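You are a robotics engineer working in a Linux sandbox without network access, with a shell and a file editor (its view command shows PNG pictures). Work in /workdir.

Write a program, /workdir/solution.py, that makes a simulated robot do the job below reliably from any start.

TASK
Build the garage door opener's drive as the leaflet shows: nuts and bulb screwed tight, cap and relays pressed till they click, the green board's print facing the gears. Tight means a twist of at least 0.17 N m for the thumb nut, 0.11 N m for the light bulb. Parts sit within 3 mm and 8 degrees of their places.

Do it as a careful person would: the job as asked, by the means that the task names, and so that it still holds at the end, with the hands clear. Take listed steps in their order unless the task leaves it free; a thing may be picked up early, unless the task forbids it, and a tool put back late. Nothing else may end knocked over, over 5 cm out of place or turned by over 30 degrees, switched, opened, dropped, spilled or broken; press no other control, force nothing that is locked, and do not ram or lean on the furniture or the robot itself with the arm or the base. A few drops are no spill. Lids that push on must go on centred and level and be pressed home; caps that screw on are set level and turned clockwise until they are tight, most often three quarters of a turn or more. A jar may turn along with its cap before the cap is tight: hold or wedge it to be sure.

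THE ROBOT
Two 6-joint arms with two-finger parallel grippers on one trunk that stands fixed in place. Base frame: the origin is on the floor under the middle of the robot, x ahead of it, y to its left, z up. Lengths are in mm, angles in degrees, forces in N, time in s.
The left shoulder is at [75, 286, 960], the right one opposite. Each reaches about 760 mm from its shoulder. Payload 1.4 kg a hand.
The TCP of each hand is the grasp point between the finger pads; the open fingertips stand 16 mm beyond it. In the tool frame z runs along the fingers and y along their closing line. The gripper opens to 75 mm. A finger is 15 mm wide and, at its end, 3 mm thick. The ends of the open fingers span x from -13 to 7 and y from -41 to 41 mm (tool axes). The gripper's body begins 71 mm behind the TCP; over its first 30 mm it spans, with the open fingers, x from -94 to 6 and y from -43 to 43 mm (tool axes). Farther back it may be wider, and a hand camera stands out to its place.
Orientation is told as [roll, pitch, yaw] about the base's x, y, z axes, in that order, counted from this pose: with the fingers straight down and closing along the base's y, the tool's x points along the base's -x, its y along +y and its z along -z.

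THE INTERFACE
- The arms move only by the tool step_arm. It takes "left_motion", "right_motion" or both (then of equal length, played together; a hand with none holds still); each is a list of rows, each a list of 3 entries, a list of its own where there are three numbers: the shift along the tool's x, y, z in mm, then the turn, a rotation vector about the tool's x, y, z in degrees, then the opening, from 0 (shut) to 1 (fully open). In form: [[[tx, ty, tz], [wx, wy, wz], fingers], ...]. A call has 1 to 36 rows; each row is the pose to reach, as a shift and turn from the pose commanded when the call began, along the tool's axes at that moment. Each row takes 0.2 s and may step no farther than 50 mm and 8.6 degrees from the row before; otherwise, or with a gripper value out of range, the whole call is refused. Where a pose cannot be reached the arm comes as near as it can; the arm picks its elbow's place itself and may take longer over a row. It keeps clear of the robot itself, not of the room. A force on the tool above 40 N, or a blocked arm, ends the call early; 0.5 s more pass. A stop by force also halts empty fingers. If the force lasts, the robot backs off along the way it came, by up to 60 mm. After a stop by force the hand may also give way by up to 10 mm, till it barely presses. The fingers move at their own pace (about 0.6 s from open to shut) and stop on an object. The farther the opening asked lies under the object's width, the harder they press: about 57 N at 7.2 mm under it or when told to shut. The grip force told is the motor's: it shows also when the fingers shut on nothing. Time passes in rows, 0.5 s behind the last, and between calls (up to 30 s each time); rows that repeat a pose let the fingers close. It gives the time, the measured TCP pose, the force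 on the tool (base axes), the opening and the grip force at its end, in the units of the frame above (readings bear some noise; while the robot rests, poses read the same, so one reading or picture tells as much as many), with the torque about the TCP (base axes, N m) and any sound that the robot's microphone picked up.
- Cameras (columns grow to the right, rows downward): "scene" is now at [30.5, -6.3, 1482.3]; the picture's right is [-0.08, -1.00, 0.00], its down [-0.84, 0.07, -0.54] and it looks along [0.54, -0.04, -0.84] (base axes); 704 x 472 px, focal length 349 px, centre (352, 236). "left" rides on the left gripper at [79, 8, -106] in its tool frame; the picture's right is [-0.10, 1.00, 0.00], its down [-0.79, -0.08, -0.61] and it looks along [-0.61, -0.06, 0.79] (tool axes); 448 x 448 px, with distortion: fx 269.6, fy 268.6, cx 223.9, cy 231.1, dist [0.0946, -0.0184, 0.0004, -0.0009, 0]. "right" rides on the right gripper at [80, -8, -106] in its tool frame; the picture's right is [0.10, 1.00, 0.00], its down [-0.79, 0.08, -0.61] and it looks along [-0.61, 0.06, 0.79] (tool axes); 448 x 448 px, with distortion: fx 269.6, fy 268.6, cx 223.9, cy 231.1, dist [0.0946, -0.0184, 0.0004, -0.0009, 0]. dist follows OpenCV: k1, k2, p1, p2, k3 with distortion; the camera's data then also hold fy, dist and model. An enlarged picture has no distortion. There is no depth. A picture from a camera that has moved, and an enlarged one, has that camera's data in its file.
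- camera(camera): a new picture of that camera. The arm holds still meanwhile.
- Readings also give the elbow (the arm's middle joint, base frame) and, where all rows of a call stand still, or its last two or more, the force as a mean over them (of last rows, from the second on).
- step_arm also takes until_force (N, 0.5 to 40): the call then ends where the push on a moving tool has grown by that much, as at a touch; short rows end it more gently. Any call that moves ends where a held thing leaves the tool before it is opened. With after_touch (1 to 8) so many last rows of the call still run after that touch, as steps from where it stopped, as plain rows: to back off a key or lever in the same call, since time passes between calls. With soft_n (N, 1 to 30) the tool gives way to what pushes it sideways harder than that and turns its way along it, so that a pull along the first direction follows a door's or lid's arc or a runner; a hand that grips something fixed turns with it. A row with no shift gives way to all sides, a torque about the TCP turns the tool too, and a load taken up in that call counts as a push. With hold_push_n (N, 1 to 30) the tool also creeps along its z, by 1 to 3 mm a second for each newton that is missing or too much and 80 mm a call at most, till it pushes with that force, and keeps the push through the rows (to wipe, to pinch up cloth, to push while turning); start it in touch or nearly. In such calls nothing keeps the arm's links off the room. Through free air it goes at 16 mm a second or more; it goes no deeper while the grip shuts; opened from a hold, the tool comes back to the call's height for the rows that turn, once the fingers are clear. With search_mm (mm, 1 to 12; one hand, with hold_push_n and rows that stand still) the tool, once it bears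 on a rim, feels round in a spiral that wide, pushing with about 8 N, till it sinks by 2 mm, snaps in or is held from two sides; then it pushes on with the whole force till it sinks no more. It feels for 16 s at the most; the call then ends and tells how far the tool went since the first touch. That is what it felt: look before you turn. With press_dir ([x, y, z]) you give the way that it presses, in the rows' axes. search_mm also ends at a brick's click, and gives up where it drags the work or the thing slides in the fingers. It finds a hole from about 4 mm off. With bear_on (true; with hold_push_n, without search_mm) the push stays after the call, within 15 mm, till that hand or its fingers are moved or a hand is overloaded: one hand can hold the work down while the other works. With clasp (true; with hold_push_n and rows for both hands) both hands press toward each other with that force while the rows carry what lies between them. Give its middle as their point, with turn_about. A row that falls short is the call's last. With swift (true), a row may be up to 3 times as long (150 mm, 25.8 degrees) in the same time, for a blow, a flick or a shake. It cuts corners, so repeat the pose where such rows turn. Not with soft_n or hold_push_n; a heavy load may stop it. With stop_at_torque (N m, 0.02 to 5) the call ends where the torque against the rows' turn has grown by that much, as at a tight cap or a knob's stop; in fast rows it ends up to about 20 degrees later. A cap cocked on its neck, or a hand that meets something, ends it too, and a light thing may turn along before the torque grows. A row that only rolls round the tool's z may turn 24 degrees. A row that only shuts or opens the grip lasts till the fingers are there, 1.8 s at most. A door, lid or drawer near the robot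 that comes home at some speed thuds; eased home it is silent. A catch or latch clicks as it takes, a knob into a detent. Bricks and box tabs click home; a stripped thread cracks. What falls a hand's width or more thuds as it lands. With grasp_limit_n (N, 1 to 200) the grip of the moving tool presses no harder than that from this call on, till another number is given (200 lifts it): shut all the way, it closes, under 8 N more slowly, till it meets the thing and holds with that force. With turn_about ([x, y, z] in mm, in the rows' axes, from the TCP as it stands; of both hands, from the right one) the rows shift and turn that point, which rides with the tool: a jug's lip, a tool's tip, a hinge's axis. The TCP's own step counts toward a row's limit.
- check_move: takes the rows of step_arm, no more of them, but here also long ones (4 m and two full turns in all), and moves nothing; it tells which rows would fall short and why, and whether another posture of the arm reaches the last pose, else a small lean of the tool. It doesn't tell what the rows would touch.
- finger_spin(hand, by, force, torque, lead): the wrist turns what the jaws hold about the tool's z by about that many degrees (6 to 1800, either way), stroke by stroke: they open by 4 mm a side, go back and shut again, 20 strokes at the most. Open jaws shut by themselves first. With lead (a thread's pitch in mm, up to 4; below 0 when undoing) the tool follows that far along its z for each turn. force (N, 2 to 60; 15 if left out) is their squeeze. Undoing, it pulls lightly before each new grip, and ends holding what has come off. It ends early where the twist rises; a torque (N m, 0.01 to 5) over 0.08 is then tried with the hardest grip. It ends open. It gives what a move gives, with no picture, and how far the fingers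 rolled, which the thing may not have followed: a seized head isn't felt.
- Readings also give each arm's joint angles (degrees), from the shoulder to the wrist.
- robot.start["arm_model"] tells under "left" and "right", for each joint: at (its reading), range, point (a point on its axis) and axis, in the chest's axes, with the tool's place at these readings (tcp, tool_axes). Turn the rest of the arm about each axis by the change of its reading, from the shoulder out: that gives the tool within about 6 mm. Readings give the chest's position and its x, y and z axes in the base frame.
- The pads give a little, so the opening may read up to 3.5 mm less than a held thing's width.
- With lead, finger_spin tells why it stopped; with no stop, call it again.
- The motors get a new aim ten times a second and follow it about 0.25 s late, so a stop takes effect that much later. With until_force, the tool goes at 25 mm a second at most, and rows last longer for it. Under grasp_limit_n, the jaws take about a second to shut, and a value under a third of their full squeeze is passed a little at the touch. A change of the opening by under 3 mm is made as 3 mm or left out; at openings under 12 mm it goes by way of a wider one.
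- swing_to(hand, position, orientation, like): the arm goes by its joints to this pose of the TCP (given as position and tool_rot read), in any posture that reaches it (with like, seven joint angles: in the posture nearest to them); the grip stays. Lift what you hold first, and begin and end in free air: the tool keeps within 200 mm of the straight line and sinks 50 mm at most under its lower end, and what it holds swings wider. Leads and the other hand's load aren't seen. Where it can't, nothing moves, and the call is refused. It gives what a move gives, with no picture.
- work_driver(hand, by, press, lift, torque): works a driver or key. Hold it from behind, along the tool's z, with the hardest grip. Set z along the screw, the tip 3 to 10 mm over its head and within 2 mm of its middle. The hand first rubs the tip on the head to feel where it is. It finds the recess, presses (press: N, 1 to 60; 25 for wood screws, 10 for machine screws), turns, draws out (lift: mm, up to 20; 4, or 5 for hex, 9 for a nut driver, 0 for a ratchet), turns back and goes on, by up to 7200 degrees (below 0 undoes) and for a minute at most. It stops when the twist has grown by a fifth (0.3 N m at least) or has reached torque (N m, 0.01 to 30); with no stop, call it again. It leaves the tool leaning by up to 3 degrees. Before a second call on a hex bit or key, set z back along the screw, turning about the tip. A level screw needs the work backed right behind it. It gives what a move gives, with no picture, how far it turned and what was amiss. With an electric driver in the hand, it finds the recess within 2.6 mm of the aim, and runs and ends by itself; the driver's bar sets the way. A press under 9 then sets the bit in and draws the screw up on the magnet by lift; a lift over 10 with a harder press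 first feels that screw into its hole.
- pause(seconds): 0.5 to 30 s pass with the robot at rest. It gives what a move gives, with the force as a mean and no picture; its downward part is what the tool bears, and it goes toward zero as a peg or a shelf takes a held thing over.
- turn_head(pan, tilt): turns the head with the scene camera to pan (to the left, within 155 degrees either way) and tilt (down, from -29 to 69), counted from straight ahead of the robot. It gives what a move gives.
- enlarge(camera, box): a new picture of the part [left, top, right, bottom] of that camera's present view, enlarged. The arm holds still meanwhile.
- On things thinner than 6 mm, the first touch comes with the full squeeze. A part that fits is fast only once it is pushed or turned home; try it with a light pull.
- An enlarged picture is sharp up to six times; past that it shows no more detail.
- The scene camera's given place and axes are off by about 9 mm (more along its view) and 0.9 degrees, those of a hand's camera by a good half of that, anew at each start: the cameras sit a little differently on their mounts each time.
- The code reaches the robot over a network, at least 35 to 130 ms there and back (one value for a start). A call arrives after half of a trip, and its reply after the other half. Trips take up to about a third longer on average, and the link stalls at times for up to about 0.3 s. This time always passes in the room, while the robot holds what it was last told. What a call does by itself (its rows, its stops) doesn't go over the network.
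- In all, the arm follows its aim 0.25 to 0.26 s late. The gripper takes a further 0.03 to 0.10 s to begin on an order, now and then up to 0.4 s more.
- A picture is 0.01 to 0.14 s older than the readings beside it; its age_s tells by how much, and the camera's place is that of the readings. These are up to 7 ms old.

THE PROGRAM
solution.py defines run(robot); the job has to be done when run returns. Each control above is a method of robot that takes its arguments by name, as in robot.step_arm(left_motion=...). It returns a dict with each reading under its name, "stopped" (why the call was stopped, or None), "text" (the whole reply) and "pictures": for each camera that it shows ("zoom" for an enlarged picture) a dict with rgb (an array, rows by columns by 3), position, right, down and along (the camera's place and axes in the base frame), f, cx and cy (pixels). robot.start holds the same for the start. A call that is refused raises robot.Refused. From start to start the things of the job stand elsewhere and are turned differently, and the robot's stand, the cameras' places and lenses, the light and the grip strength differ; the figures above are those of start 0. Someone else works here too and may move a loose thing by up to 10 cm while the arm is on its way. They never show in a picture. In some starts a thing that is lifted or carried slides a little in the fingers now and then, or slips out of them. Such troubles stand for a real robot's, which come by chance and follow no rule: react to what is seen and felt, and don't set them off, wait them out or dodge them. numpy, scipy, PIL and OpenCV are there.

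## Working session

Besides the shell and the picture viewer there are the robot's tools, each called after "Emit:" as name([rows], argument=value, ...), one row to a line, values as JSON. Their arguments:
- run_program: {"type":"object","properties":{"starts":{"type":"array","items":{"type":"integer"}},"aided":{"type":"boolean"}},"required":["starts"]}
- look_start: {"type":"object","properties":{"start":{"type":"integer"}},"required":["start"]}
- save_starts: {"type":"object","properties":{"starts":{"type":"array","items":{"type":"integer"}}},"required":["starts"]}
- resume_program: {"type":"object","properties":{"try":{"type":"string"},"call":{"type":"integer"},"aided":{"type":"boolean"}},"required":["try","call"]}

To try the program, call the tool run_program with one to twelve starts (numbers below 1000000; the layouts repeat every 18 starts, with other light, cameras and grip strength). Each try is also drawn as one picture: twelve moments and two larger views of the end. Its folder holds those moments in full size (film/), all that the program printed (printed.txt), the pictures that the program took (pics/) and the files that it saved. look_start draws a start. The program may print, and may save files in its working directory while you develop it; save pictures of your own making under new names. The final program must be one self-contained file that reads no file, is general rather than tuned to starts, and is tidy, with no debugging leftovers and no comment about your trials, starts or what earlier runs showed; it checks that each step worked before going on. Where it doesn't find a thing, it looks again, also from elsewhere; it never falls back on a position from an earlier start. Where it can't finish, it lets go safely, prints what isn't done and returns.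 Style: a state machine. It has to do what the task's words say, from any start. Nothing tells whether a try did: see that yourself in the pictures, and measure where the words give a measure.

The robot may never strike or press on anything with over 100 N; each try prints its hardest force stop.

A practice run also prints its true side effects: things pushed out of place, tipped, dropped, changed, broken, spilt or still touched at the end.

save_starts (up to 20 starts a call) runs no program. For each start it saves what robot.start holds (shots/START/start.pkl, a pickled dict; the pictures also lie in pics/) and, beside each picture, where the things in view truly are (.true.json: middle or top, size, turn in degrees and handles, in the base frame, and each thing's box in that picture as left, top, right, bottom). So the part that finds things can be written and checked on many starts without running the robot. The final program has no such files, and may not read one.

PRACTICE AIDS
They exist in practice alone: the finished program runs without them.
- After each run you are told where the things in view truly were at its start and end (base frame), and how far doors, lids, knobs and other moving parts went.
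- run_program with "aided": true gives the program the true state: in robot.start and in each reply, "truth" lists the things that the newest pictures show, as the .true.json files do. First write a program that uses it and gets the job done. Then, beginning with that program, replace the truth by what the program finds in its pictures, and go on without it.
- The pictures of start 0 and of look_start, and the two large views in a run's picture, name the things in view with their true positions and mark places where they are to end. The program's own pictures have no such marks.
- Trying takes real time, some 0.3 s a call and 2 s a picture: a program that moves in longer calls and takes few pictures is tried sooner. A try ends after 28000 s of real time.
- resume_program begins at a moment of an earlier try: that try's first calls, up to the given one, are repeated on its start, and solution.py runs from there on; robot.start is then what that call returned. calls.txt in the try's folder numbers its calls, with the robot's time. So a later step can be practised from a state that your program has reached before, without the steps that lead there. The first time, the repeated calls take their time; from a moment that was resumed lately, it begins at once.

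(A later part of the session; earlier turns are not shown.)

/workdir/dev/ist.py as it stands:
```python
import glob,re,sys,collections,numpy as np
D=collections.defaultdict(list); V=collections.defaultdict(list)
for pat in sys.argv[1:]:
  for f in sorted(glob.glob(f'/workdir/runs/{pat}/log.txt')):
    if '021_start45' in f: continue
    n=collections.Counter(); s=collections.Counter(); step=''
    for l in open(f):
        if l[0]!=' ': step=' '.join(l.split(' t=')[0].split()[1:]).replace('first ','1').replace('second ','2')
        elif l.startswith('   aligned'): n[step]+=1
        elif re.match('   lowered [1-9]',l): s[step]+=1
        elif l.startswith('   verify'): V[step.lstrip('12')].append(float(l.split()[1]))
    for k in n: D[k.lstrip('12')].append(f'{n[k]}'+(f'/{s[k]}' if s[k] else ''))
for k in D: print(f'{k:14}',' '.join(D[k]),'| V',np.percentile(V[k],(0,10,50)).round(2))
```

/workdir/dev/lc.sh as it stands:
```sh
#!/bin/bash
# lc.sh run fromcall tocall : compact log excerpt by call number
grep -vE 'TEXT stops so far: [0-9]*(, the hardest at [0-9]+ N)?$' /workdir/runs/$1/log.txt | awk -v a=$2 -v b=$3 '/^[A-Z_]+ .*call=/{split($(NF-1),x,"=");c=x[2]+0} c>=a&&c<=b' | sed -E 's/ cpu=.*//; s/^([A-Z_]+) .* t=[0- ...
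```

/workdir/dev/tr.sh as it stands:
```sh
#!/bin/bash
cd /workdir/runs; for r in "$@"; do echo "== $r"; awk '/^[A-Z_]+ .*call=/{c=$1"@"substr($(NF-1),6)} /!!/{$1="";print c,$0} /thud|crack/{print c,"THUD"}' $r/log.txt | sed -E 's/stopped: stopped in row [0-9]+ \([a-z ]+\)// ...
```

```bash
cd /workdir; cd runs; ../dev/tr.sh 023_start* | cut -c1-130; cd ../dev; python ist.py '023_*'
```

```text
== 023_start54
INSERT@437  plate: the part does not go in
SET_DOWN@507  plate: the part has been put down to be taken anew
== 023_start56
== 023_start57
GRASP@862  first relay: the fingers did not close on the part
APPROACH@943  second relay: no hand can take the part
APPROACH@952  second relay: no hand can take the part
GRASP@970  second relay: the fingers did not close on the part
== 023_start58
CARRY@804  capacitor: the right arm was : the held thing left the tool
== 023_start59
STUDY@351  upper bushing: the part is not where it seemed to be
== 023_start60
APPROACH@843  first relay: the right arm has fallen short
APPROACH@853  first relay: the right arm has fallen short
APPROACH@863  first relay: the right arm has fallen short
APPROACH@873  first relay: the right arm has fallen short
APPROACH@883  first relay: the right arm has fallen short
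APPROACH@893  first relay: the right arm has fallen short
APPROACH@903  first relay: the right arm has fallen short
APPROACH@913  first relay: the right arm has fallen short
APPROACH@923  first relay: the right arm has fallen short
APPROACH@933  first relay: the right arm has fallen short
APPROACH@943  first relay: the right arm has fallen short
APPROACH@953  second relay: the right arm has fallen short
APPROACH@963  second relay: the right arm has fallen short
APPROACH@973  second relay: the right arm has fallen short
APPROACH@983  second relay: the right arm has fallen short
APPROACH@993  second relay: the right arm has fallen short
APPROACH@1003  second relay: the right arm has fallen short
APPROACH@1013  second relay: the right arm has fallen short
APPROACH@1023  second relay: the right arm has fallen short
APPROACH@1033  second relay: the right arm has fallen short
APPROACH@1043  second relay: the right arm has fallen short
APPROACH@1053  second relay: the right arm has fallen short
== 023_start61
SET_DOWN@474  plate: the part has been put down to be taken anew
GRASP@764  second thumb nut: the fingers did not close on the part
== 023_start62
STUDY@850  first relay: the part is not where it seemed to be
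== 023_start64
SET_DOWN@867  board: the part has been put down to be taken anew
VERIFY@932  board: the part is not to be seen in its place
== 023_start66
APPROACH@130  limit gear: the part is no longer where it was
== 023_start68
APPROACH@371  first thumb nut: no hand can take the part
APPROACH@387  first thumb nut: the part is no longer where it was
APPROACH@403  first thumb nut: the part is no longer where it was
APPROACH@419  first thumb nut: the part is no longer where it was
GRASP@441  first thumb nut: the fingers did not close on the part
APPROACH@464  first thumb nut: the part is no longer where it was
APPROACH@484  first thumb nut: the part is no longer where it was
APPROACH@500  first thumb nut: the part is no longer where it was
STUDY@507  first thumb nut: the part is not where it seemed to be
GRASP@534  first thumb nut: the fingers did not close on the part
RELEASE@580  first thumb nut: the step makes no headway
SET_DOWN@913  board: the part has been put down to be taken anew
== 023_start81
STUDY@53  lower bushing: the part is not where it seemed to be
lower bushing  3/4 1/1 1 1/2 2 2/3 1 1 1 1/1 1 1 | V [0.68 0.72 0.86]
shaft          1 1 1 1 1 1 4 2 1 1 1 2 | V [0.77 0.78 0.8 ]
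limit gear     1/1 1 1/1 1 1/1 1/1 1 1/1 1 1 1 1 | V [0.6  0.63 0.7 ]
drive gear     1 2 1 1 1 1 1 1 1 1 1 1 | V [0.47 0.51 0.56]
spacer         3/7 1 1/3 1/1 1 1 1/1 1/1 1 1 1 1/1 1 1/1 1/1 2 1 1 1 1 1 1 1 1 | V [0.83 0.83 0.89]
plate          16/15 2 3 3 3/4 3 12/12 3 2 2 2/1 2 | V [0.85 0.86 0.92]
upper bushing  2 2 3/1 4/2 2 2 2 2 5/2 3/1 3/1 4/3 | V [0.71 0.77 0.9 ]
thumb nut      1 1 1 2/6 1 1/1 1/1 1 1 1 1 1 1 1 1 1 1 1 1 1 1 1 1 1 | V [0.52 0.57 0.63]
sprocket       1 1 2/3 1 1 1 1 1 1 1 1 1 | V [0.52 0.55 0.58]
cap            1 1 1 1/1 1 1 1 1/1 1/1 1 1 1 | V [0.78 0.78 0.82]
board          1 1 1 1 1 1 1 1 2 1 1 1 | V [0.58 0.62 0.7 ]
capacitor      1 1 1 2 1 1 1 1 1 1 1 1 | V [0.63 0.65 0.7 ]
relay          1 1 1/1 1 2/3 4/8 5/6 1 3/6 1 1/1 1 1 1/2 2/3 1 1 1 1 1/1 1 1 | V [0.55 0.65 0.72]
bulb           1 1 1 1 1 1 1 1/1 1 1 1 1 | V [0.53 0.62 0.68]
```

```bash
cd /workdir/dev; ./lc.sh 023_start60 825 875 | cut -c1-520; sed -n 843,853p ../runs/023_start60/calls.txt; ./lc.sh 023_start68 355 600 | sed 's/#[0-9]* bearings [lr] //g' | cut -c1-330
```

```text
INSERT@825 | #163 bearings l 0.72 445 [0.8 1.1 0.3] | aligned [-0.5 0.0 21.8] | lowered 0 [-0.9 -1.0 10.3] | lowered 0 [-0.62 -0.41 0.46] 
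RELEASE@830 
VERIFY@833 | #164 bearings l 0.66 468 [-1.0 -1.7 -1.4] | #165 sight l 0.66 159 [-0.31 0.00 0.23] turn 2.10 | mark 0.65 1.00 | verify 0.66 [1.1 0.8 0.0] [0.2 -0.0 2.1] 
NEXT@836 
LOCATE@836 | chassis 0.75 666.80 [-0.18 0.12 -0.00 -0.00 -0.00 0.08] 
STUDY@840 | #166 sight r 0.70 204 [-0.9 -0.0 2.2] turn 0.30 | label [0.3 0.6 0.7 1.1] [0.27 0.79] | mark 0.63 -0.80 
APPROACH@843 | lag r [0.1 -0.4 0.6 -9.7 -0.4 0.2] | !! first relay: the right arm has fallen short 
RECOVER@846 
LOCATE@846 | chassis 0.75 666.80 [-0.18 0.13 -0.00 -0.00 -0.00 0.08] 
STUDY@850 | #167 sight r 0.70 204 [-0.02 -0.04 0.15] turn 179.90 | label [0.38 0.49 0.67 0.97] [0.34 0.63] | mark 0.62 -0.80 
APPROACH@853 | lag r [-0.0 -0.3 0.3 -9.6 -0.5 0.0] | !! first relay: the right arm has fallen short 
RECOVER@856 
LOCATE@856 | chassis 0.75 666.80 [-0.18 0.12 -0.00 -0.00 -0.00 0.08] 
STUDY@860 | #168 sight r 0.70 204 [-0.12 0.26 0.19] turn 180.00 | label [0.42 0.46 0.75 0.77] [0.42 0.68] | mark 0.62 -0.80 
APPROACH@863 | lag r [0.2 -0.1 0.1 -9.7 -0.2 0.4] | !! first relay: the right arm has fallen short 
RECOVER@866 
LOCATE@866 | chassis 0.75 666.80 [-0.18 0.12 -0.00 -0.00 -0.00 0.08] 
STUDY@870 | #169 sight r 0.71 204 [-0.05 -0.15 -0.24] turn 180.00 | label [0.37 0.55 0.79 0.83] [0.45 0.84] | mark 0.62 -0.80 
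APPROACH@873 | lag r [0.2 -0.4 0.6 -9.5 -0.4 0.1] | !! first relay: the right arm has fallen short 
843 1513.8 s enlarge
844 1516.0 s step_arm
845 1519.5 s step_arm
846 1520.4 s swing_to
847 1524.3 s step_arm
848 1524.4 s enlarge
849 1524.6 s enlarge
850 1524.8 s enlarge
851 1527.4 s step_arm
852 1531.3 s step_arm
853 1531.4 s enlarge

VERIFY@355 | 0.77 672 [0.06 -0.08 0.13] | #84 sight l 0.91 146 [-0.51 0.47 0.57] turn 0.10 | verify 0.91 [-0.01 -0.40 -0.04] [0.39 -0.04 0.12] 
NEXT@358 
LOCATE@358 | chassis 0.79 729.80 [0.00 -0.03 -0.00 -0.00 -0.00 0.02] 
STUDY@362 | #85 sight l 0.67 157 [-0.9 8.0 0.0] turn 28.60 | lag l [0.1 -0.6 1.1 -0.9 0.1 0.1] | #86 sight l 0.55 144 [6.3 8.1 10.5] turn 169.20 | #87 sight l 0.56 143 [11.2 -7.3 -5.9] turn 0.20 
APPROACH@371 | !! first thumb nut: no hand can take the part 
RECOVER@371 
LOCATE@371 | chassis 0.79 729.80 [0.00 -0.03 -0.00 -0.00 -0.00 0.01] | found thumb nut [0.71 0.48 0.46 0.63 0.62 0.63 0.75 0.65 0.56 0.00] [708.9 355.9 751.3] 
STUDY@378 | #88 sight l 0.67 158 [-1.2 13.1 -0.7] turn 28.90 | lag l [0.0 -0.5 0.9 -1.0 0.2 0.1] | #89 sight l 0.57 141 [-6.2 16.7 18.0] turn 169.10 | #90 sight l 0.51 153 [-31.4 -36.1 16.6] turn 90.20 
APPROACH@387 | #91 sight l 0.18 75 [-0.3 10.7 17.3] turn 4.30 | !! first thumb nut: the part is no longer where it was 
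RECOVER@390 
LOCATE@390 | chassis 0.79 729.80 [-0.00 -0.04 0.00 -0.00 -0.00 0.01] 
STUDY@394 | #92 sight l 0.59 143 [4.9 17.2 -17.3] turn 89.90 | #93 sight l 0.60 142 [-3.0 -18.4 11.6] turn 18.00 | #94 sight l 0.56 154 [-15.7 -11.4 24.3] turn 91.50 
APPROACH@403 | #95 sight l 0.08 107 [3.8 5.5 8.9] turn 2.00 | !! first thumb nut: the part is no longer where it was 
RECOVER@406 
LOCATE@406 | chassis 0.79 729.80 [0.01 -0.03 -0.00 -0.00 -0.00 0.01] 
STUDY@410 | #96 sight l 0.68 155 [-18.2 5.7 0.5] turn 91.30 | #97 sight l 0.49 168 [5.4 0.7 11.7] turn 167.40 | #98 sight l 0.60 155 [-5.7 -13.9 7.6] turn 77.10 
APPROACH@419 | #99 sight l 0.08 126 [13.1 -6.7 7.0] turn 6.90 | !! first thumb nut: the part is no longer where it was 
RECOVER@422 
LOCATE@422 | chassis 0.79 729.80 [0.00 -0.03 -0.00 -0.00 -0.00 0.01] 
STUDY@426 | #100 sight l 0.72 158 [3.8 8.8 -3.1] turn 96.10 | #101 sight l 0.56 142 [5.7 -14.1 -9.3] turn 165.50 | #102 sight l 0.71 160 [1.9 0.7 -13.6] turn 168.90 
APPROACH@435 | #103 sight l 0.50 142 [-3.4 1.8 -3.8] turn 9.30 | pick left 9.19 lean 80 width 25 39 seat 8.17 tilt 41.52 [650.8 327.1 798.2] | #104 sight l 0.66 157 [-3.2 -1.6 9.0] turn 9.00 
GRASP@441 | reached [0.82 0.63 0.50] | !! first thumb nut: the fingers did not close on the part 
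RECOVER@449 
LOCATE@451 | chassis 0.79 729.80 [0.01 -0.03 0.00 -0.00 -0.00 0.01] 
STUDY@455 | #105 sight l 0.62 142 [-6.7 -14.0 5.0] turn 88.00 | #106 sight l 0.61 156 [-8.7 1.6 15.6] turn 42.10 | #107 sight l 0.66 167 [-10.9 -1.4 15.7] turn 96.40 
APPROACH@464 | #108 sight l 0.50 142 [-1.1 -10.2 -3.6] turn 5.50 | pick left 13.05 lean 80 width 25 39 seat 8.17 tilt 46.03 [620.1 301.4 840.0] | #109 sight l 0.30 164 [-5.5 1.7 4.0] turn 1.70 | !! first thumb nut: the part is no longer where it was 
RECOVER@470 
LOCATE@471 | chassis 0.79 729.80 [0.00 -0.04 0.00 -0.00 -0.00 0.01] 
STUDY@475 | #110 sight l 0.61 141 [8.7 3.3 -13.6] turn 88.10 | #111 sight l 0.66 141 [9.6 9.3 -3.6] turn 38.70 | #112 sight l 0.62 159 [0.8 7.6 5.3] turn 76.60 
APPROACH@484 | #113 sight l 0.10 109 [10.4 -3.5 6.1] turn 2.30 | !! first thumb nut: the part is no longer where it was 
RECOVER@487 
LOCATE@487 | chassis 0.79 729.80 [0.00 -0.03 -0.00 -0.00 -0.00 0.01] 
STUDY@491 | #114 sight l 0.70 158 [-14.3 16.7 -4.7] turn 91.90 | #115 sight l 0.48 144 [-5.2 4.9 10.5] turn 11.40 | #116 sight l 0.51 153 [-2.8 -22.2 17.0] turn 26.20 
APPROACH@500 | #117 sight l 0.30 134 [3.6 -6.4 10.8] turn 4.70 | !! first thumb nut: the part is no longer where it was 
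RECOVER@503 
LOCATE@503 | chassis 0.79 729.80 [0.00 -0.02 -0.00 -0.00 -0.00 0.02] 
STUDY@507 | #118 sight l 0.44 167 [9.1 8.4 14.2] turn 102.40 | #119 sight l 0.40 167 [-2.8 -8.1 -1.1] turn 55.20 | !! first thumb nut: the part is not where it seemed to be 
RECOVER@513 
LOCATE@513 | chassis 0.79 729.80 [0.00 -0.03 0.00 -0.00 -0.00 0.02] | found thumb nut [0.72 0.47 0.64 0.73 0.66 0.56 0.00] [708.7 355.2 751.4] 
STUDY@519 | #120 sight l 0.67 157 [-0.3 3.7 -1.3] turn 28.90 | #121 sight l 0.59 143 [-3.6 14.1 16.2] turn 169.10 | #122 sight l 0.58 142 [8.8 7.4 -17.1] turn 2.60 
APPROACH@528 | #123 sight l 0.57 163 [24.1 -12.7 -32.8] turn 5.00 | pick left 88.12 lean -100 width 29 35 seat 1042.57 tilt 143.00 [745.8 366.8 723.0] | lag l [0.1 -1.5 -1.3 -0.8 1.2 -0.3] | #124 sight l 0.65 157 [2.7 5.1 10.0] turn 7.20 
GRASP@534 | lag l [0.1 -1.5 -0.7 -1.2 -0.2 -0.2] | lag l [0.1 -1.3 -0.4 -1.3 0.0 -0.1] | reached [-21.3 6.8 -3.9] | !! first thumb nut: the fingers did not close on the part 
RECOVER@543 | lag l [-0.1 -0.3 0.9 -1.0 -0.2 -0.1] 
LOCATE@547 | gone thumb nut 0.63 | gone thumb nut 1.00 | tray moved left 0.89 0.88 [1.3 -1.9 0.0 -0.0 0.0 -0.5] | chassis 0.79 729.80 [0.00 -0.03 -0.00 -0.00 -0.00 0.02] | found thumb nut [0.6 0.6 0.5 0.1 0.4 0.6 0.6 1.2 0.0] [552.9 -276.6 755.7] | found thumb nut [0.6 0.6 0.5 0.1 0.4 0.6 0.6 1.0 0.0] [475.3 -305.9 752.1] 
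STUDY@556 | #125 sight r 0.67 125 [6.4 -0.2 -7.3] turn 0.40 
APPROACH@559 | #126 sight r 0.52 137 [-1.9 -4.5 -0.5] turn 0.50 | pick right 4.15 lean 50 width 25 39 seat 3.82 tilt 27.13 [480.7 -310.2 757.9] | #127 sight r 0.50 139 [0.3 -3.1 -0.5] turn 0.20 
GRASP@565 | reached [-0.1 -1.2 1.8] | closed 23.20 25 [-0.5 -0.9 1.4] 
INSPECT@572 | #128 sight r 0.67 137 [0.11 -0.81 -0.65] turn 4.00 | seat cost 2.82 0.00 held [12.1 0.1 18.3] [-0.81 0.01 -0.58] 
CARRY@573 | 0.79 256 [-0.4 0.3 1.4] | #130 sight r 0.63 137 [-2.9 -1.5 -0.0] turn 0.30 
INSERT@576 | 0.73 280 [-0.90 0.53 -0.28] | aligned [0.3 -0.7 17.6] | lowered 0 [0.1 2.6 9.2] 
RELEASE@580 | !! first thumb nut: the step makes no headway 
FINISH@582 | !! not done: first thumb nut, second thumb nut, sprocket, cap, board, capacitor, first relay, second relay, bulb 
NEXT@583 
LOCATE@583 | gone thumb nut 0.97 | chassis 0.77 715.95 [-0.08 -0.04 -0.00 0.00 -0.00 0.05] 
STUDY@586 | #132 sight r 0.70 121 [2.8 2.2 4.7] turn 0.80 
APPROACH@589 | #133 sight r 0.52 123 [1.5 0.4 0.4] turn 3.00 | pick right 3.68 lean 35 width 25 39 seat 2.72 tilt 2.08 [555.2 -276.0 763.8] | #134 sight r 0.60 129 [-0.23 -0.57 0.83] turn 2.60 
GRASP@595 | reached [-0.86 0.04 0.11] | closed 23.90 25 [-0.85 -0.37 0.58] 
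INSPECT@600 | #135 sight r 0.66 132 [0.9 1.3 1.2] turn 1.30 | seat cost 1.97 0.00 held [7.6 -0.2 21.5] [-0.58 0.02 -0.82] 
```

```bash
cd /workdir; ls src dev runs | head -150; wc -l src/*; df -h /workdir | tail -1
```

```text
dev:
__pycache__
a_.py
bst.py
build.py
bundle.py
cal.py
chains.py
chas.py
comp.py
dbg.py
dims.py
dims2.py
ex.py
fake.py
hoc.py
hyp.py
ist.py
kin0.py
lc.sh
ld.py
lg.sh
load.py
log.txt
mont.py
obs.py
opts.py
parts.py
plans.py
prog.py
seen.py
src_014
start29.pkl
stk.py
stub.py
sub.py
t.py
t_route.py
tr.sh
wide.py

runs:
002_start1
003_start0
004_start0
005_start0
005_start1
005_start2
005_start3
006_start0
006_start2
006_start4
006_start9
007_start0
008_start0
008_start1
008_start2
008_start3
008_start4
008_start5
008_start6
008_start7
008_start8
009_start3
009_start6
010_start3
010_start8
011_start10
011_start11
011_start12
011_start13
011_start14
011_start15
011_start16
011_start17
011_start9
012_start109
012_start116
012_start13
012_start3
013_start0
013_start109
013_start116
013_start13
013_start3
013_start4
014_start18
014_start19
014_start20
014_start24
014_start27
014_start28
014_start30
014_start33
017_start21
017_start22
017_start23
017_start25
017_start26
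017_start29
017_start31
017_start32
017_start34
017_start35
018_start29
019_start29
020_start22
020_start29
020_start31
020_start35
021_start36
021_start37
021_start38
021_start39
021_start40
021_start41
021_start42
021_start43
021_start44
021_start45
022_start46
022_start47
022_start48
022_start49
022_start50
022_start51
022_start52
022_start53
022_start55
022_start63
023_start54
023_start56
023_start57
023_start58
023_start59
023_start60
023_start61
023_start62
023_start64
023_start66
023_start68
023_start81

src:
a_geometry.py
b_shape.py
c_vision.py
d_things.py
e_arm.py
f_world.py
   128 src/a_geometry.py
   158 src/b_shape.py
   243 src/c_vision.py
   364 src/d_things.py
   125 src/e_arm.py
   343 src/f_world.py
   262 src/g_hand.py
   375 src/h_plan.py
   653 src/j_job.py
  2651 total
/dev/vda        252G   60G   22G  74% /
```

```bash
cd /workdir; cat src/j_job.py
```

```text
# ---------------------------------------------------------------------------------------------
# The job, as a state machine
# ---------------------------------------------------------------------------------------------
State = enum.Enum('State', 'SURVEY CALIBRATE NEXT LOCATE SEARCH STUDY APPROACH GRASP INSPECT HANDOVER SET_DOWN CARRY '
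                           'INSERT PRESS RELEASE VERIFY PUSH SCREW RECOVER FINISH DONE')
SEEN = 0.42           # the least score of a sighting that is believed


class Job:
    TROUBLES_PER_STEP, HANDOVERS_PER_PICK = 10, 7

    def __init__(self, robot):
        self.world = World(robot)
        self.hands = [Hand(robot, 'left'), Hand(robot, 'right')]
        self.todo = list(STEPS)
        self.step = self.plan = self.hand = self.part = self.pick = self.offer = self.family = None
        self.spin, self.short, self.width, self.conviction, self.turned = np.eye(4), 0.0, 0.0, 0.0, 0.0
        self.visits = self.troubles = self.handovers = self.insertions = 0
        self.fastened = False

    def run(self, state=State.SURVEY):
        while state is not State.DONE and self.troubles <= self.TROUBLES_PER_STEP + 3:
            self.visits += 1
            if self.visits % 50 == 0:
                state = self.setback('the step makes no headway', state)
            try:
                debug_state(self, state)
                state = getattr(self, state.name.lower())()
            except (Trouble, self.world.robot.Refused) as trouble:
                state = self.setback(trouble, State.RECOVER)
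        print('not done: ' + ', '.join(step.name for step in self.todo) if self.todo else 'the drive is built')

    def setback(self, trouble, state):
        """Tells of a trouble, and goes on with that state unless there have been too many."""
        print(f'{self.step.name if self.step else "setting up"}: {trouble}')
        self.troubles += 1
        return state if self.step and self.troubles <= self.TROUBLES_PER_STEP else State.FINISH

    @property
    def kind(self):
        return self.step.kind

    def travel(self, hand, T):
        other = self.hands[self.hands[0] is hand]
        hand.follow(route(self.world, hand, T, other))

    def park(self, *hands):
        for hand in hands:
            if norm(hand.tool[:3, 3] - hand.home[:3, 3]) > 30:
                self.travel(hand, hand.home)

    def missing(self):
        """How many parts of each kind are neither built in nor known to lie somewhere."""
        wanted = collections.Counter(step.kind for step in self.todo)
        return wanted - collections.Counter(thing.kind for thing in self.world.loose)

    def bearings(self, hand, doubt=4.0):
        """Sets the hand that brings a part right by the chassis: by its own camera, and by the head's if need be."""
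        if hand.take_bearings(self.world, doubt) and not self.step.hidden:
            return
        world, kind = self.world, self.kind
        view, X = world.look_at_chassis(world.chassis.X), hand.tool @ hand.held.X
        others = [(hand_solids(hand.gap), hand.tool)]
        chassis = world.refit_chassis(world.chassis.X, view, others=others + [(kind.shape, X)])
        if chassis is None or world.moved(chassis) > 5:
            world.follow_chassis()
            raise Trouble('the chassis is not where it was')
        view.T = world.chassis.X @ inv(chassis) @ view.T
        others += world.in_the_way(view, apply(X, kind.middle))
        ray = np.r_[unit(X[:3, 3] - view.T[:3, 3]), 0, 0, 0]
        stiffness, across = spread(2.5, 1) + 100 * np.outer(ray, ray), np.eye(6) - np.outer(ray, ray)
        match = search(kind.shape, [X], view, stiffness, 7 * view.scale(X[:3, 3]), others, reaches=(7, 5, 3, 3))[0]
        debug_watch(hand, kind, view, match, X, others)
        if match.score > SEEN + 0.08 and match.count > 40:
            match.information = across @ match.information @ across
            hand.set_right(match.X @ inv(X), match)

    def way_round(self, view, X, before):
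        """A sighted pose, turned over if the pictures so far speak for that."""
        kind = self.kind
        agreement = round(kind.face @ X[:3, :3].T @ before[:3, :3] @ kind.face)
        conviction = self.conviction * agreement + kind.telling(view, X)
        self.conviction = min(abs(conviction), 2.0)
        return X @ kind.flip if conviction < 0 else X

    def sight(self, hand, thing, shift=3.0, turn=4.0, rivals=()):
        """Fits a part that is not in the hand, in a new picture."""
        view = hand.look_at(thing.kind, thing.X, 6 + 3 * shift)
        others = self.world.in_the_way(view, thing.middle, thing)
        return view, hand.sight(thing.kind, view, thing.X, others, shift, turn, rivals)

    def view_closely(self, thing, earlier):
        """Takes the hand that is best placed for it to where it sees a part well."""
        options = [(*viewpoint(self.world, hand, thing, earlier), hand) for hand in self.hands]
        cost, T, hand = min(options, key=lambda option: option[0] + norm(thing.middle - option[2].linkage.base) / 60)
        if cost >= NEVER:
            raise Trouble('no hand gets near the part')
        self.park(self.plan.other(hand))
        hand.set_gap(FULLY_OPEN)
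        self.travel(hand, T)
        return hand

    # Getting to know the bench and the hands

    def survey(self):
        world = self.world
        for hand in self.hands:
            hand.swing(hand.home)
        for pan, tilt in World.HEAD_POSES:
            world.turn_head(pan, tilt)
            if world.find_fixtures():
                world.review(afresh=True)
                world.find_parts(self.missing(), world.views, world.look_at)
                return State.CALIBRATE
        raise Trouble('the chassis and its trays are not to be seen')

    def calibrate(self):
        over = self.world.chassis.X[:3, 3] + 190 * EZ
        for hand in self.hands:
            hand.set_gap(FULLY_OPEN)
            bearing, doubt, fingers = heading(over - hand.linkage.base), 20.0, hand.find_fingers()
            for turn, lean, back in ((0, 20, 130), (35, 25, 90), (-35, 25, 90), (0, 45, 20)):
                self.travel(hand, pose(aim(bearing + turn, lean), over - back * level(bearing + turn / 2)))
                fingers = fingers or hand.find_fingers()
                if fingers and hand.take_bearings(self.world, doubt):
                    doubt = 8.0
            self.park(hand)
            if not hand.calibration.sightings:
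                raise Trouble(f'the {hand.side} camera finds neither its fingers nor the chassis')
        return State.NEXT

    def next(self):
        if not self.todo:
            return State.FINISH
        self.step, self.part, self.spin = self.todo[0], None, np.eye(4)
        self.visits, self.troubles, self.turned, self.fastened = 0, 0, 0.0, False
        self.plan = Plan(self.world, self.hands, self.step)
        return State.LOCATE

    # Finding and taking a part

    def locate(self):
        world = self.world
        self.park(*self.hands)
        entered = [thing for thing in self.candidates() if self.misplaced(thing.X)[0] < 25]
        world.review(afresh=not self.missing())
        world.loose += [thing for thing in entered if thing not in world.loose]
        world.follow_chassis()
        world.find_parts(self.missing(), world.views, world.look_at)
        if not self.candidates():
            known, world.loose = world.loose, []
            world.find_parts(collections.Counter([self.kind]), world.views, world.look_at)
            found = [thing.middle for thing in world.loose]
            world.loose += [thing for thing in known if all(norm(thing.middle - at) > 20 for at in found)]
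        parts = self.candidates()
        if len(parts) > 1:
            parts.sort(key=lambda thing: (self.misplaced(thing.X)[0] > 25, self.plan.pick(thing, self.hands).cost))
        self.part = parts[0] if parts else None
        return State.STUDY if parts else State.SEARCH

    def search(self):
        """Looks for the part from elsewhere, with the hands' cameras."""
        world = self.world
        for hand, T in lookouts(world, self.hands):
            self.park(self.plan.other(hand))
            hand.set_gap(FULLY_OPEN)
            self.travel(hand, T)
            view = hand.look_around()
            view.wood = world.bare_wood(view)
            look_at = functools.partial(hand.look_around, wood=view.wood)
            world.find_parts(collections.Counter([self.kind]), [view], look_at, least=0.75)
            debug_search(world, view, self.kind)
            if self.candidates():
                self.part = self.candidates()[0]
                return State.STUDY
        world.mistakes = []
        raise Trouble('the part is not to be seen')

    def candidates(self):
        return [thing for thing in self.world.loose if thing.kind is self.kind]

    def rivals(self):
        """The other poses in which the part might lie."""
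        kind, middle = self.kind, self.part.middle
        return [([kind.at(R, middle) for R in kind.rests], 0.7, 0.02),
                ([kind.at(R, middle) for R in kind.leans], 8, -0.04)]

    def adopt(self, hand, seen):
        """Takes a hand's sighting as the part's pose, and sets the hand right by where the part must rest."""
        kind, world, before = self.kind, self.world, hand.tool
        middle = apply(seen, kind.middle)
        if world.chassis.distance(middle[None] * (1, 1, 0) + world.table * EZ, 1)[0] < 0.5:
            hand.take_bearings(world, 8.0)
            self.part.X = hand.tool @ inv(before) @ seen
            return
        for point, eye in ((self.part.middle, world.camera.T[:3, 3]), (middle, middle + 500 * EZ)):
            expected = apply(world.rested(kind, kind.at(seen[:3, :3], point), eye), kind.middle)
            if norm(expected - middle) < 8:
                information = recentred(spread(1.5, 2), before[:3, 3] - middle)
                hand.calibration.learn(hand.q, shifted(before, expected - middle), information)
                break
        self.part.X = hand.tool @ inv(before) @ seen

    def study(self):
        """Looks at the part from near by, till it is clear how it lies. If that fails, it is looked for anew."""
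        part, kind, views, self.conviction = self.part, self.kind, [], 0.0
        try:
            while len(views) < 3:
                hand = self.view_closely(part, views)
                view, match = self.sight(hand, part, 6, 6, self.rivals())
                views.append(view)
                if match.score > SEEN:
                    self.adopt(hand, max(kind.ways(self.way_round(view, match.X, part.X)), key=lambda way: way[2, 2]))
                    if self.conviction > 0.6 or len(views) == 3:
                        self.hand = hand
                        return State.VERIFY if self.near_seat(part.X, 4) else State.APPROACH
                elif len(views) > 1:
                    break
            raise Trouble('the part is not where it seemed to be')
        except (Trouble, self.world.robot.Refused):
            self.world.forget(part)
            raise

    def approach(self):
        part = self.part
        self.pick = self.plan.pick(part, self.hands)
        if self.pick.cost >= NEVER:
            self.world.forget(part)
            raise Trouble('no hand can take the part')
        hand = self.hand = self.pick.hand
        self.park(self.plan.other(hand))
        hand.set_gap(max(self.pick.gap, 55))
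        self.travel(hand, shifted(part.X @ self.pick.G, HOVER * EZ))
        match = self.sight(hand, part, 5, 4)[1]
        if match.score < SEEN:
            raise Trouble('the part is no longer where it was')
        self.adopt(hand, match.X)
        again = self.plan.pick(part, [hand], near=hand.tool)
        self.pick = again if again.cost < NEVER else self.pick
        debug('pick', hand.side, self.pick.cost, 'lean', self.plan.grips.lean[self.pick.family], 'width', self.pick.width, self.pick.gap,
              'seat', self.plan.seating[hand][self.pick.family], 'tilt', angle(part.X[:3, 2], EZ), part.middle)
        if norm(difference(part.X @ self.pick.G, hand.tool)[3:]) > 15:
            self.travel(hand, shifted(part.X @ self.pick.G, HOVER * EZ))
        hand.retreat = shifted(part.X @ self.pick.G, HOVER * EZ)
        hand.set_gap(self.pick.gap if self.pick.gap > 40 else 40)
        hand.glide(shifted(part.X @ self.pick.G, 32 * EZ))
        match = self.sight(hand, part)[1]
        if match.score < SEEN:
            raise Trouble('the part is no longer where it was')
        part.X = match.X
        return State.GRASP

    def close_on(self, hand, X, grip, side):
        """Takes hold of the part at X, coming from that side."""
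        for distance, tolerances in ((16, (1.2, 1.8)), (0, (1.3, 1.8, 2.5))):
            T = shifted(X @ grip.G, distance * side)
            hand.follow(hand.line(T), 10, within=2.5)
            for within in tolerances:
                hand.settle(T, within)
        debug('reached', apply(inv(X @ grip.G), hand.tool[:3, 3]))
        hand.grip(self.kind.squeeze, grip.width)
        debug('closed', hand.gap, grip.width, apply(inv(X @ grip.G), hand.tool[:3, 3]))
        held = inv(hand.tool) @ X
        held[1, 3] = inv(grip.G)[1, 3]
        hand.held = Thing(self.kind.shape, self.plan.grips.squaring[grip.family] @ held, self.kind)
        self.family, self.width = grip.family, hand.gap + 1

    def grasp(self):
        hand = self.hand
        self.plan.count_try(hand, self.pick.family)
        hand.set_gap(self.pick.gap)
        self.close_on(hand, self.part.X, self.pick, EZ)
        self.world.loose.remove(self.part)
        self.handovers, self.insertions, self.turned, self.fastened = 0, 0, 0.0, False
        hand.back_off()
        return State.INSPECT

    def has_part(self, hand):
        return hand.held is not None and hand.gap > max(0.3, self.width - 9)

    def check_hold(self, hand, thorough=False):
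        """Looks how the part sits in the fingers, if the view is free; tells by how far its ends have moved in them."""
        if not self.has_part(hand):
            raise Trouble('the part has left the fingers')
        kind, X = self.kind, hand.tool @ hand.held.X
        point, axis = apply(hand.tool, GRIP_POINT), hand.tool[:3, 1]
        view = hand.look_at(kind, X, 14)
        others = self.world.in_the_way(view, apply(X, kind.middle))
        free, shown = (len(seen_edges(kind.shape, X, view, hand.in_the_way() + more)[0]) for more in ([], others))
        if shown < 0.7 * free:
            debug('hidden', shown, free)
            return 0.0
        swung = [([turned(X, axis * a, point)], 3, -0.01) for a in (-8, -4, 4, 8)]
        match = hand.sight(kind, view, X, others, 2.5, 3, swung if thorough else ())
        if match.score < 0.5:
            swung = [([turned(X, axis * a, point) for a in range(-60, 61, 10)], 8, -0.04)]
            match = max(match, hand.sight(kind, view, X, others, 6, 6, swung), key=lambda m: m.evidence)
        if match.score < SEEN - 0.05:
< truncated lines 299-359 >
...ind.shape, T @ hand.held.X, self.kind))
        self.let_go(hand)

    def set_down(self):
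        self.put_down(self.hand)
        raise Trouble('the part has been put down to be taken anew')

    def let_go(self, hand):
        """Takes off any push, opens the fingers and lifts them clear."""
        hand.relax()
        hand.set_gap(max(self.width + 7, 15))
        hand.held = None
        hand.back_off()

    # Seating it

    def over_seat(self, height, aside=(0, 0, 0), turn=(0, 0, 0)):
        """The tool's pose that has the held part so high over its seat, and so far off it in the chassis' axes."""
        X = self.world.seat(self.step) @ pose(rot(turn), height * EZ + aside) @ self.spin
        return X @ inv(self.hand.held.X)

    def off_seat(self):
        """Where the held part's foot is, counted from its seat in the chassis' axes."""
        return (inv(self.world.seat(self.step)) @ self.hand.tool @ self.hand.held.X)[:3, 3]

    def misplaced(self, X):
        """How far the part at X is from its seat sideways and upward, and by what angle it is turned from it."""
        kind, seat = self.kind, self.world.seat(self.step)
        off = apply(X, kind.middle) - apply(seat, kind.middle)
        ways = kind.ways(X)
        if kind.round:
            return norm(off[:2]), off[2], angle(ways[:, :3, 2], EZ).min()
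        return norm(off[:2]), off[2], norm(difference(ways[:, None] @ kind.spins, seat)[..., 3:]).min()

    def near_seat(self, X, within):
        aside, up, turn = self.misplaced(X)
        highest = within + (self.step.rest if self.step.thread else 0)
        return aside < within and -2 * within < up < highest and turn < 2.4 * within

    def still_fits(self):
        """Looks whether the part sits in the fingers as before, so that the arm reaches its seat."""
        hand = self.hand
        return self.check_hold(hand) < 4 and hand.linkage.slack(hand.joints(self.over_seat(self.step.entry + 5))) > -1

    def carry(self):
        self.travel(self.hand, self.over_seat(self.step.entry + ABOVE_ENTRY))
        self.bearings(self.hand, 6.0)
        return State.INSERT if self.still_fits() else State.INSPECT

    def lower(self, aside, gate):
        """Lowers the held part through a gate, to its seat or to over the next gate, working it past what it catches
        on. Tells if it has arrived."""
        hand, step = self.hand, self.step
        last = gate == step.gates[-1]
        goal, lowest = (self.short + step.rest, self.short - 2) if last else (step.gates[-1] + 10, step.gates[-1] + 8)
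        stalls, drift = 0, np.zeros(3)
        twists = (6 if self.kind.round else 2) * np.array([0, 1, 0, -1, 0, 1, 0, -1, 0])
        while stalls < (4 if gate == step.entry or not self.kind.round else 2):
            before = self.off_seat()
            if stalls:
                poses = np.array([self.over_seat(0, aside + drift, twist * EZ) for twist in twists])
                hand.bear_down(poses, self.world.seat(step)[:3, 3], 2 + stalls)
                drift -= 0.8 * (self.off_seat() - aside) * (1, 1, 0)
            else:
                stage = 11 if before[2] > gate - 5 else 25
                hand.follow(hand.line(self.over_seat(max(before[2] - stage, lowest), aside)), stage / 2.2, within=5)
            off = self.off_seat()
            debug('lowered', stalls, off, 'entry', gate)
            arrived = off[2] < min(goal + 2, gate - 3)
            astray = norm(off[:2]) > (3.0 if self.kind is BOARD else 4.5) + off[2] / 30
            if arrived or astray:
                return arrived and not (astray and last)
            stalls = 0 if before[2] - off[2] > (2.5 if stalls else 7.5) else stalls + 1
        return off[2] < min(goal + 4, gate - 4)

    def line_up(self, height, aside, turn=(0, 0, 0)):
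        """Comes down to just over the seat, and makes sure there of the hand's place. Tells if it is near enough."""
        hand = self.hand
        hand.glide(self.over_seat(height, aside, turn), 10)
        self.bearings(hand)
        for _ in range(3):
            if norm((self.off_seat() - aside)[:2]) > (1.5 if self.step.hidden else 0.9):
                hand.settle(self.over_seat(height, aside, turn), 0)
        debug('aligned', self.off_seat(), aside)
        return norm((self.off_seat() - aside)[:2]) < 2.5

    def cant_in(self, attempt):
        """Starts the board in its guides: one corner goes in first and feels for its guide's back, then the other."""
        hand, entry = self.hand, self.step.entry
        poses = np.array([self.over_seat(entry, side * EX, 8 * side * EY) for side in (-1, 1)])
        costs = pose_costs(self.world, hand, poses, hand_spheres(self.width, margin=5), (0, 12))
        side = (-1, 1)[np.argmin(costs + 4 * np.roll((0, 1), attempt))]
        hand.follow(hand.line(self.over_seat(entry + ABOVE_ENTRY, -2 * side * EX, 8 * side * EY)), 10)
        if not self.line_up(entry + 9, -2 * side * EX, 8 * side * EY):
            return False
        for height, along, cant in ((entry - 2.5, -2, 8), (entry - 3, 4, 8), (entry - 7, 3, 0)):
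            hand.follow(hand.line(self.over_seat(height, along * side * EX, cant * side * EY)), 4, within=4)
            debug('canted', side, self.off_seat(), rotvec(inv(self.world.seat(self.step)) @ hand.tool @ hand.held.X))
        return True

    def pass_gate(self, gate):
        """Tries to get the part through a gate, aiming a little differently each time. Tells if that has worked, and
        gives up early if the part has moved in the fingers."""
        hand, step = self.hand, self.step
        first = gate == step.entry
        for attempt in range(7 if first else 10):
            aside = (0.8 + 0.25 * attempt if first else 0.9) * level(137 * attempt + 60 * self.insertions)
            aside *= attempt + self.insertions > 1 and not step.hidden
            ready = self.cant_in(attempt) if self.kind is BOARD else self.line_up(gate + 5, aside)
            if ready and self.lower(aside, gate):
                return True
            hand.relax()
            rise = gate + (17 if first else 11) - self.off_seat()[2]
            hand.follow(hand.line(shifted(hand.tool, rise * EZ)), 8, within=3)
            if not self.still_fits():
                return False
        raise Trouble('the part does not go in')

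    def insert(self):
        hand, step = self.hand, self.step
        self.insertions += 1
        hand.retreat, hand.sounds = self.over_seat(step.entry + ABOVE_ENTRY), ''
        if all(self.pass_gate(gate) for gate in step.gates):
            return State.PRESS if step.click else State.RELEASE
        hand.back_off()
        return State.INSPECT

    def press(self):
        """Presses the held part home. A relay that does not click stays in its socket, to be pushed from above."""
        self.fastened = self.hand.hears_click(self.over_seat(0), self.world.seat(self.step)[:3, 3], self.step.click)
        if not self.fastened and self.kind is not RELAY:
            raise Trouble('the part does not click')
        return State.RELEASE

    def leave_in_seat(self):
        """Counts the part as lying in its seat, till it has been looked at."""
        height = min(self.off_seat()[2], self.step.rest) if self.step.thread else 0
        self.part = Thing(self.kind.shape, shifted(self.world.seat(self.step) @ self.spin, height * EZ), self.kind)
        self.world.loose.append(self.part)

    def release(self):
        hand = self.hand
        self.leave_in_seat()
        hand.retreat = shifted(hand.tool, min(40, hand.retreat[2, 3] - hand.tool[2, 3]) * EZ)
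        self.let_go(hand)
        self.fastened &= 'pop' not in hand.sounds
        return State.VERIFY

    def on_axis(self, view, X):
        """A sighted pose, slid along the line of sight toward the seat by what the distance is in doubt."""
        middle, slides = apply(X, self.kind.middle), np.linspace(-5, 5, 51)
        moves = np.outer(slides, unit(middle - view.T[:3, 3]))
        off = middle + moves - apply(self.world.seat(self.step), self.kind.middle)
        return shifted(X, moves[np.argmin(norm(np.minimum(off, (np.inf, np.inf, 0))) ** 2 + 0.04 * slides ** 2)])

    def verify(self):
        """Looks whether the part sits where it should, from other sides too if the first view leaves doubt."""
        hand, part, views, misplaced = self.hand, self.part, [], None
        hand.set_gap(max(hand.gap, 55))
        while len(views) < 3:
            hand = self.view_closely(part, views) if views else hand
            oriented = hand.take_bearings(self.world, 6.0 if views else 4.0)
            view, match = self.sight(hand, part, 4, 0.5 if self.kind is BULB else 3)
            views.append(view)
            if not oriented or match.score < SEEN or match.count < 60:
                continue
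            X = self.way_round(view, self.on_axis(view, match.X), part.X)
            debug('verify', match.score, apply(inv(self.world.chassis.X), X[:3, 3]) - self.step.seat[:3, 3], np.array(self.misplaced(X)))
            if self.near_seat(X, 3.5 if self.turned else 2.6):
                part.X, self.hand = shifted(self.world.seat(self.step) @ self.spin, self.misplaced(X)[1] * EZ), hand
                return self.fasten()
            if match.score > SEEN + 0.15:
                misplaced = X
        if self.turned > 400:
            return self.setback('the part is not to be seen on its thread', self.fasten())
        if misplaced is None:
            self.world.loose.remove(part)
            raise Trouble('the part is not to be seen in its place')
        part.X = misplaced
        return self.setback('the part does not sit in its place', State.APPROACH)

    def fasten(self):
        """What comes next for a part that sits in its place."""
        step = self.step
        if step.thread and (not self.fastened or self.misplaced(self.part.X)[1] > 1 + 0.7 * step.thread.lead):
            if self.fastened or self.turned > 720 * (1 + step.rest / step.thread.lead):
                self.fastened = False
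                return self.setback('the part has not screwed home', State.SCREW)
            return State.SCREW
        if step.click and not self.fastened:
            return State.PUSH
        self.world.loose.remove(self.part)
        self.part.X = self.world.seat(step) @ self.spin
        self.world.placed[step] = self.part
        self.todo.remove(step)
        return State.NEXT

    def come_over(self, hand, T):
        """Brings an empty hand over a pose in the chassis."""
        self.hand = hand
        self.park(self.plan.other(hand))
        self.travel(hand, shifted(T, ABOVE_ENTRY * EZ))
        hand.retreat, hand.sounds = hand.tool, ''
        hand.take_bearings(self.world, 6.0)

    def push(self):
        """Presses the part home with the tips of the shut fingers."""
        hand, T = plan_push(self.world, self.hands, self.part)
        self.come_over(hand, T)
        hand.set_gap(0)
        hand.glide(shifted(T, 5 * EZ), 10)
        hand.follow(hand.line(T), 5, within=3)
        self.fastened = hand.hears_click(T, self.part.middle, self.step.click + 5)
        hand.back_off()
        return State.VERIFY if self.fastened else self.setback('the part does not click', State.APPROACH)

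    def stroke(self, hand, poses, squeeze, gap):
        """Grips the part, turns it through these poses or till it resists more than a tight one must, and comes back
        open. Tells at what share of the way it resisted, if it did."""
        path, push = hand.joints(poses), min(2 + 1.5 * self.troubles, 6)
        if not np.isfinite(path).all():
            raise Trouble(f'the {hand.side} arm cannot reach that far')
        hand.grip(squeeze, self.width)
        aims = hand.trail(hand.paced(path, 36))
        aims += [hand.pushing(q, self.part.middle, push) for q in aims]
        resisted = hand.turn(aims, 1.3 * self.step.thread.tight)
        reached = np.argmin(norm(path - hand.q))
        debug('stroke', squeeze, resisted, reached, hand.reply[hand.side + '_torque'][2])
        hand.relax()
        hand.set_gap(gap)
        hand.follow(path[reached::-1], 44)
        return resisted, reached / (len(path) - 1)

    def screw(self):
        """Turns the part on by some strokes, or till it resists twice running, the second time at once. The squeeze
        lets the fingers slip well before the thread is harmed."""
        thread, stroke = self.step.thread, plan_stroke(self.world, self.hands, self.step)
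        hand, self.width, sweep = stroke.hand, stroke.width, np.ptp(stroke.angles)
        poses = self.world.seat(self.step) @ self.kind.spin(stroke.angles) @ stroke.G
        height = self.misplaced(self.part.X)[1]
        debug('screwing', hand.side, stroke.angles[[0, -1]], angle(stroke.G[:3, 2], -EZ), height)
        hand.set_gap(stroke.gap)
        self.come_over(hand, shifted(poses[0], max(height, 0) * EZ))
        hand.glide(shifted(poses[0], max(height, 0) * EZ), 10)
        hand.take_bearings(self.world)
        hand.settle(shifted(poses[0], max(height, 0) * EZ))
        resisted = False
        for _ in range(10):
            squeeze = thread.squeeze * np.clip(1 - 0.4 * height / thread.lead, 1, 1.5)
            before = resisted
            resisted, share = self.stroke(hand, shifted(poses, max(height, 0) * EZ), squeeze, stroke.gap)
            self.part.X[2, 3] = self.world.seat(self.step)[2, 3] + max(height, 0)
            self.turned += share * sweep
            height -= thread.lead * share * sweep / 360
            self.fastened = before and resisted and share * sweep < 50
            if self.fastened:
                break
        hand.back_off()
        return State.VERIFY

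    # Trouble and the end

    def free_hands(self):
        for hand in self.hands:
            if not self.has_part(hand):
                hand.held = None
                if hand.retreat is not None and hand.opening == 0:
                    hand.relax()
                    hand.set_gap(max(hand.gap + 9, 16))
        for hand in sorted(self.hands, key=lambda hand: hand.held is not None):
            hand.back_off()
        return next((hand for hand in self.hands if hand.held), None)

    def recover(self):
        if self.hand and self.hand.held and not self.has_part(self.hand) and self.part not in self.world.loose:
            if norm(self.off_seat()[:2]) < 6 and self.off_seat()[2] < self.step.entry + 8:
                self.leave_in_seat()
        holder = self.free_hands()
        if holder is None:
            return State.VERIFY if self.part in self.world.loose and self.near_seat(self.part.X, 2.6) else State.LOCATE
        self.hand = holder
        self.park(self.plan.other(holder))
        return State.INSPECT if self.troubles % 3 else State.SET_DOWN

    def finish(self):
        holder = self.free_hands()
        if holder:
            self.put_down(holder)
        if self.world.chassis:
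            self.park(*self.hands)
        return State.DONE


def run(robot):
    Job(robot).run()
```

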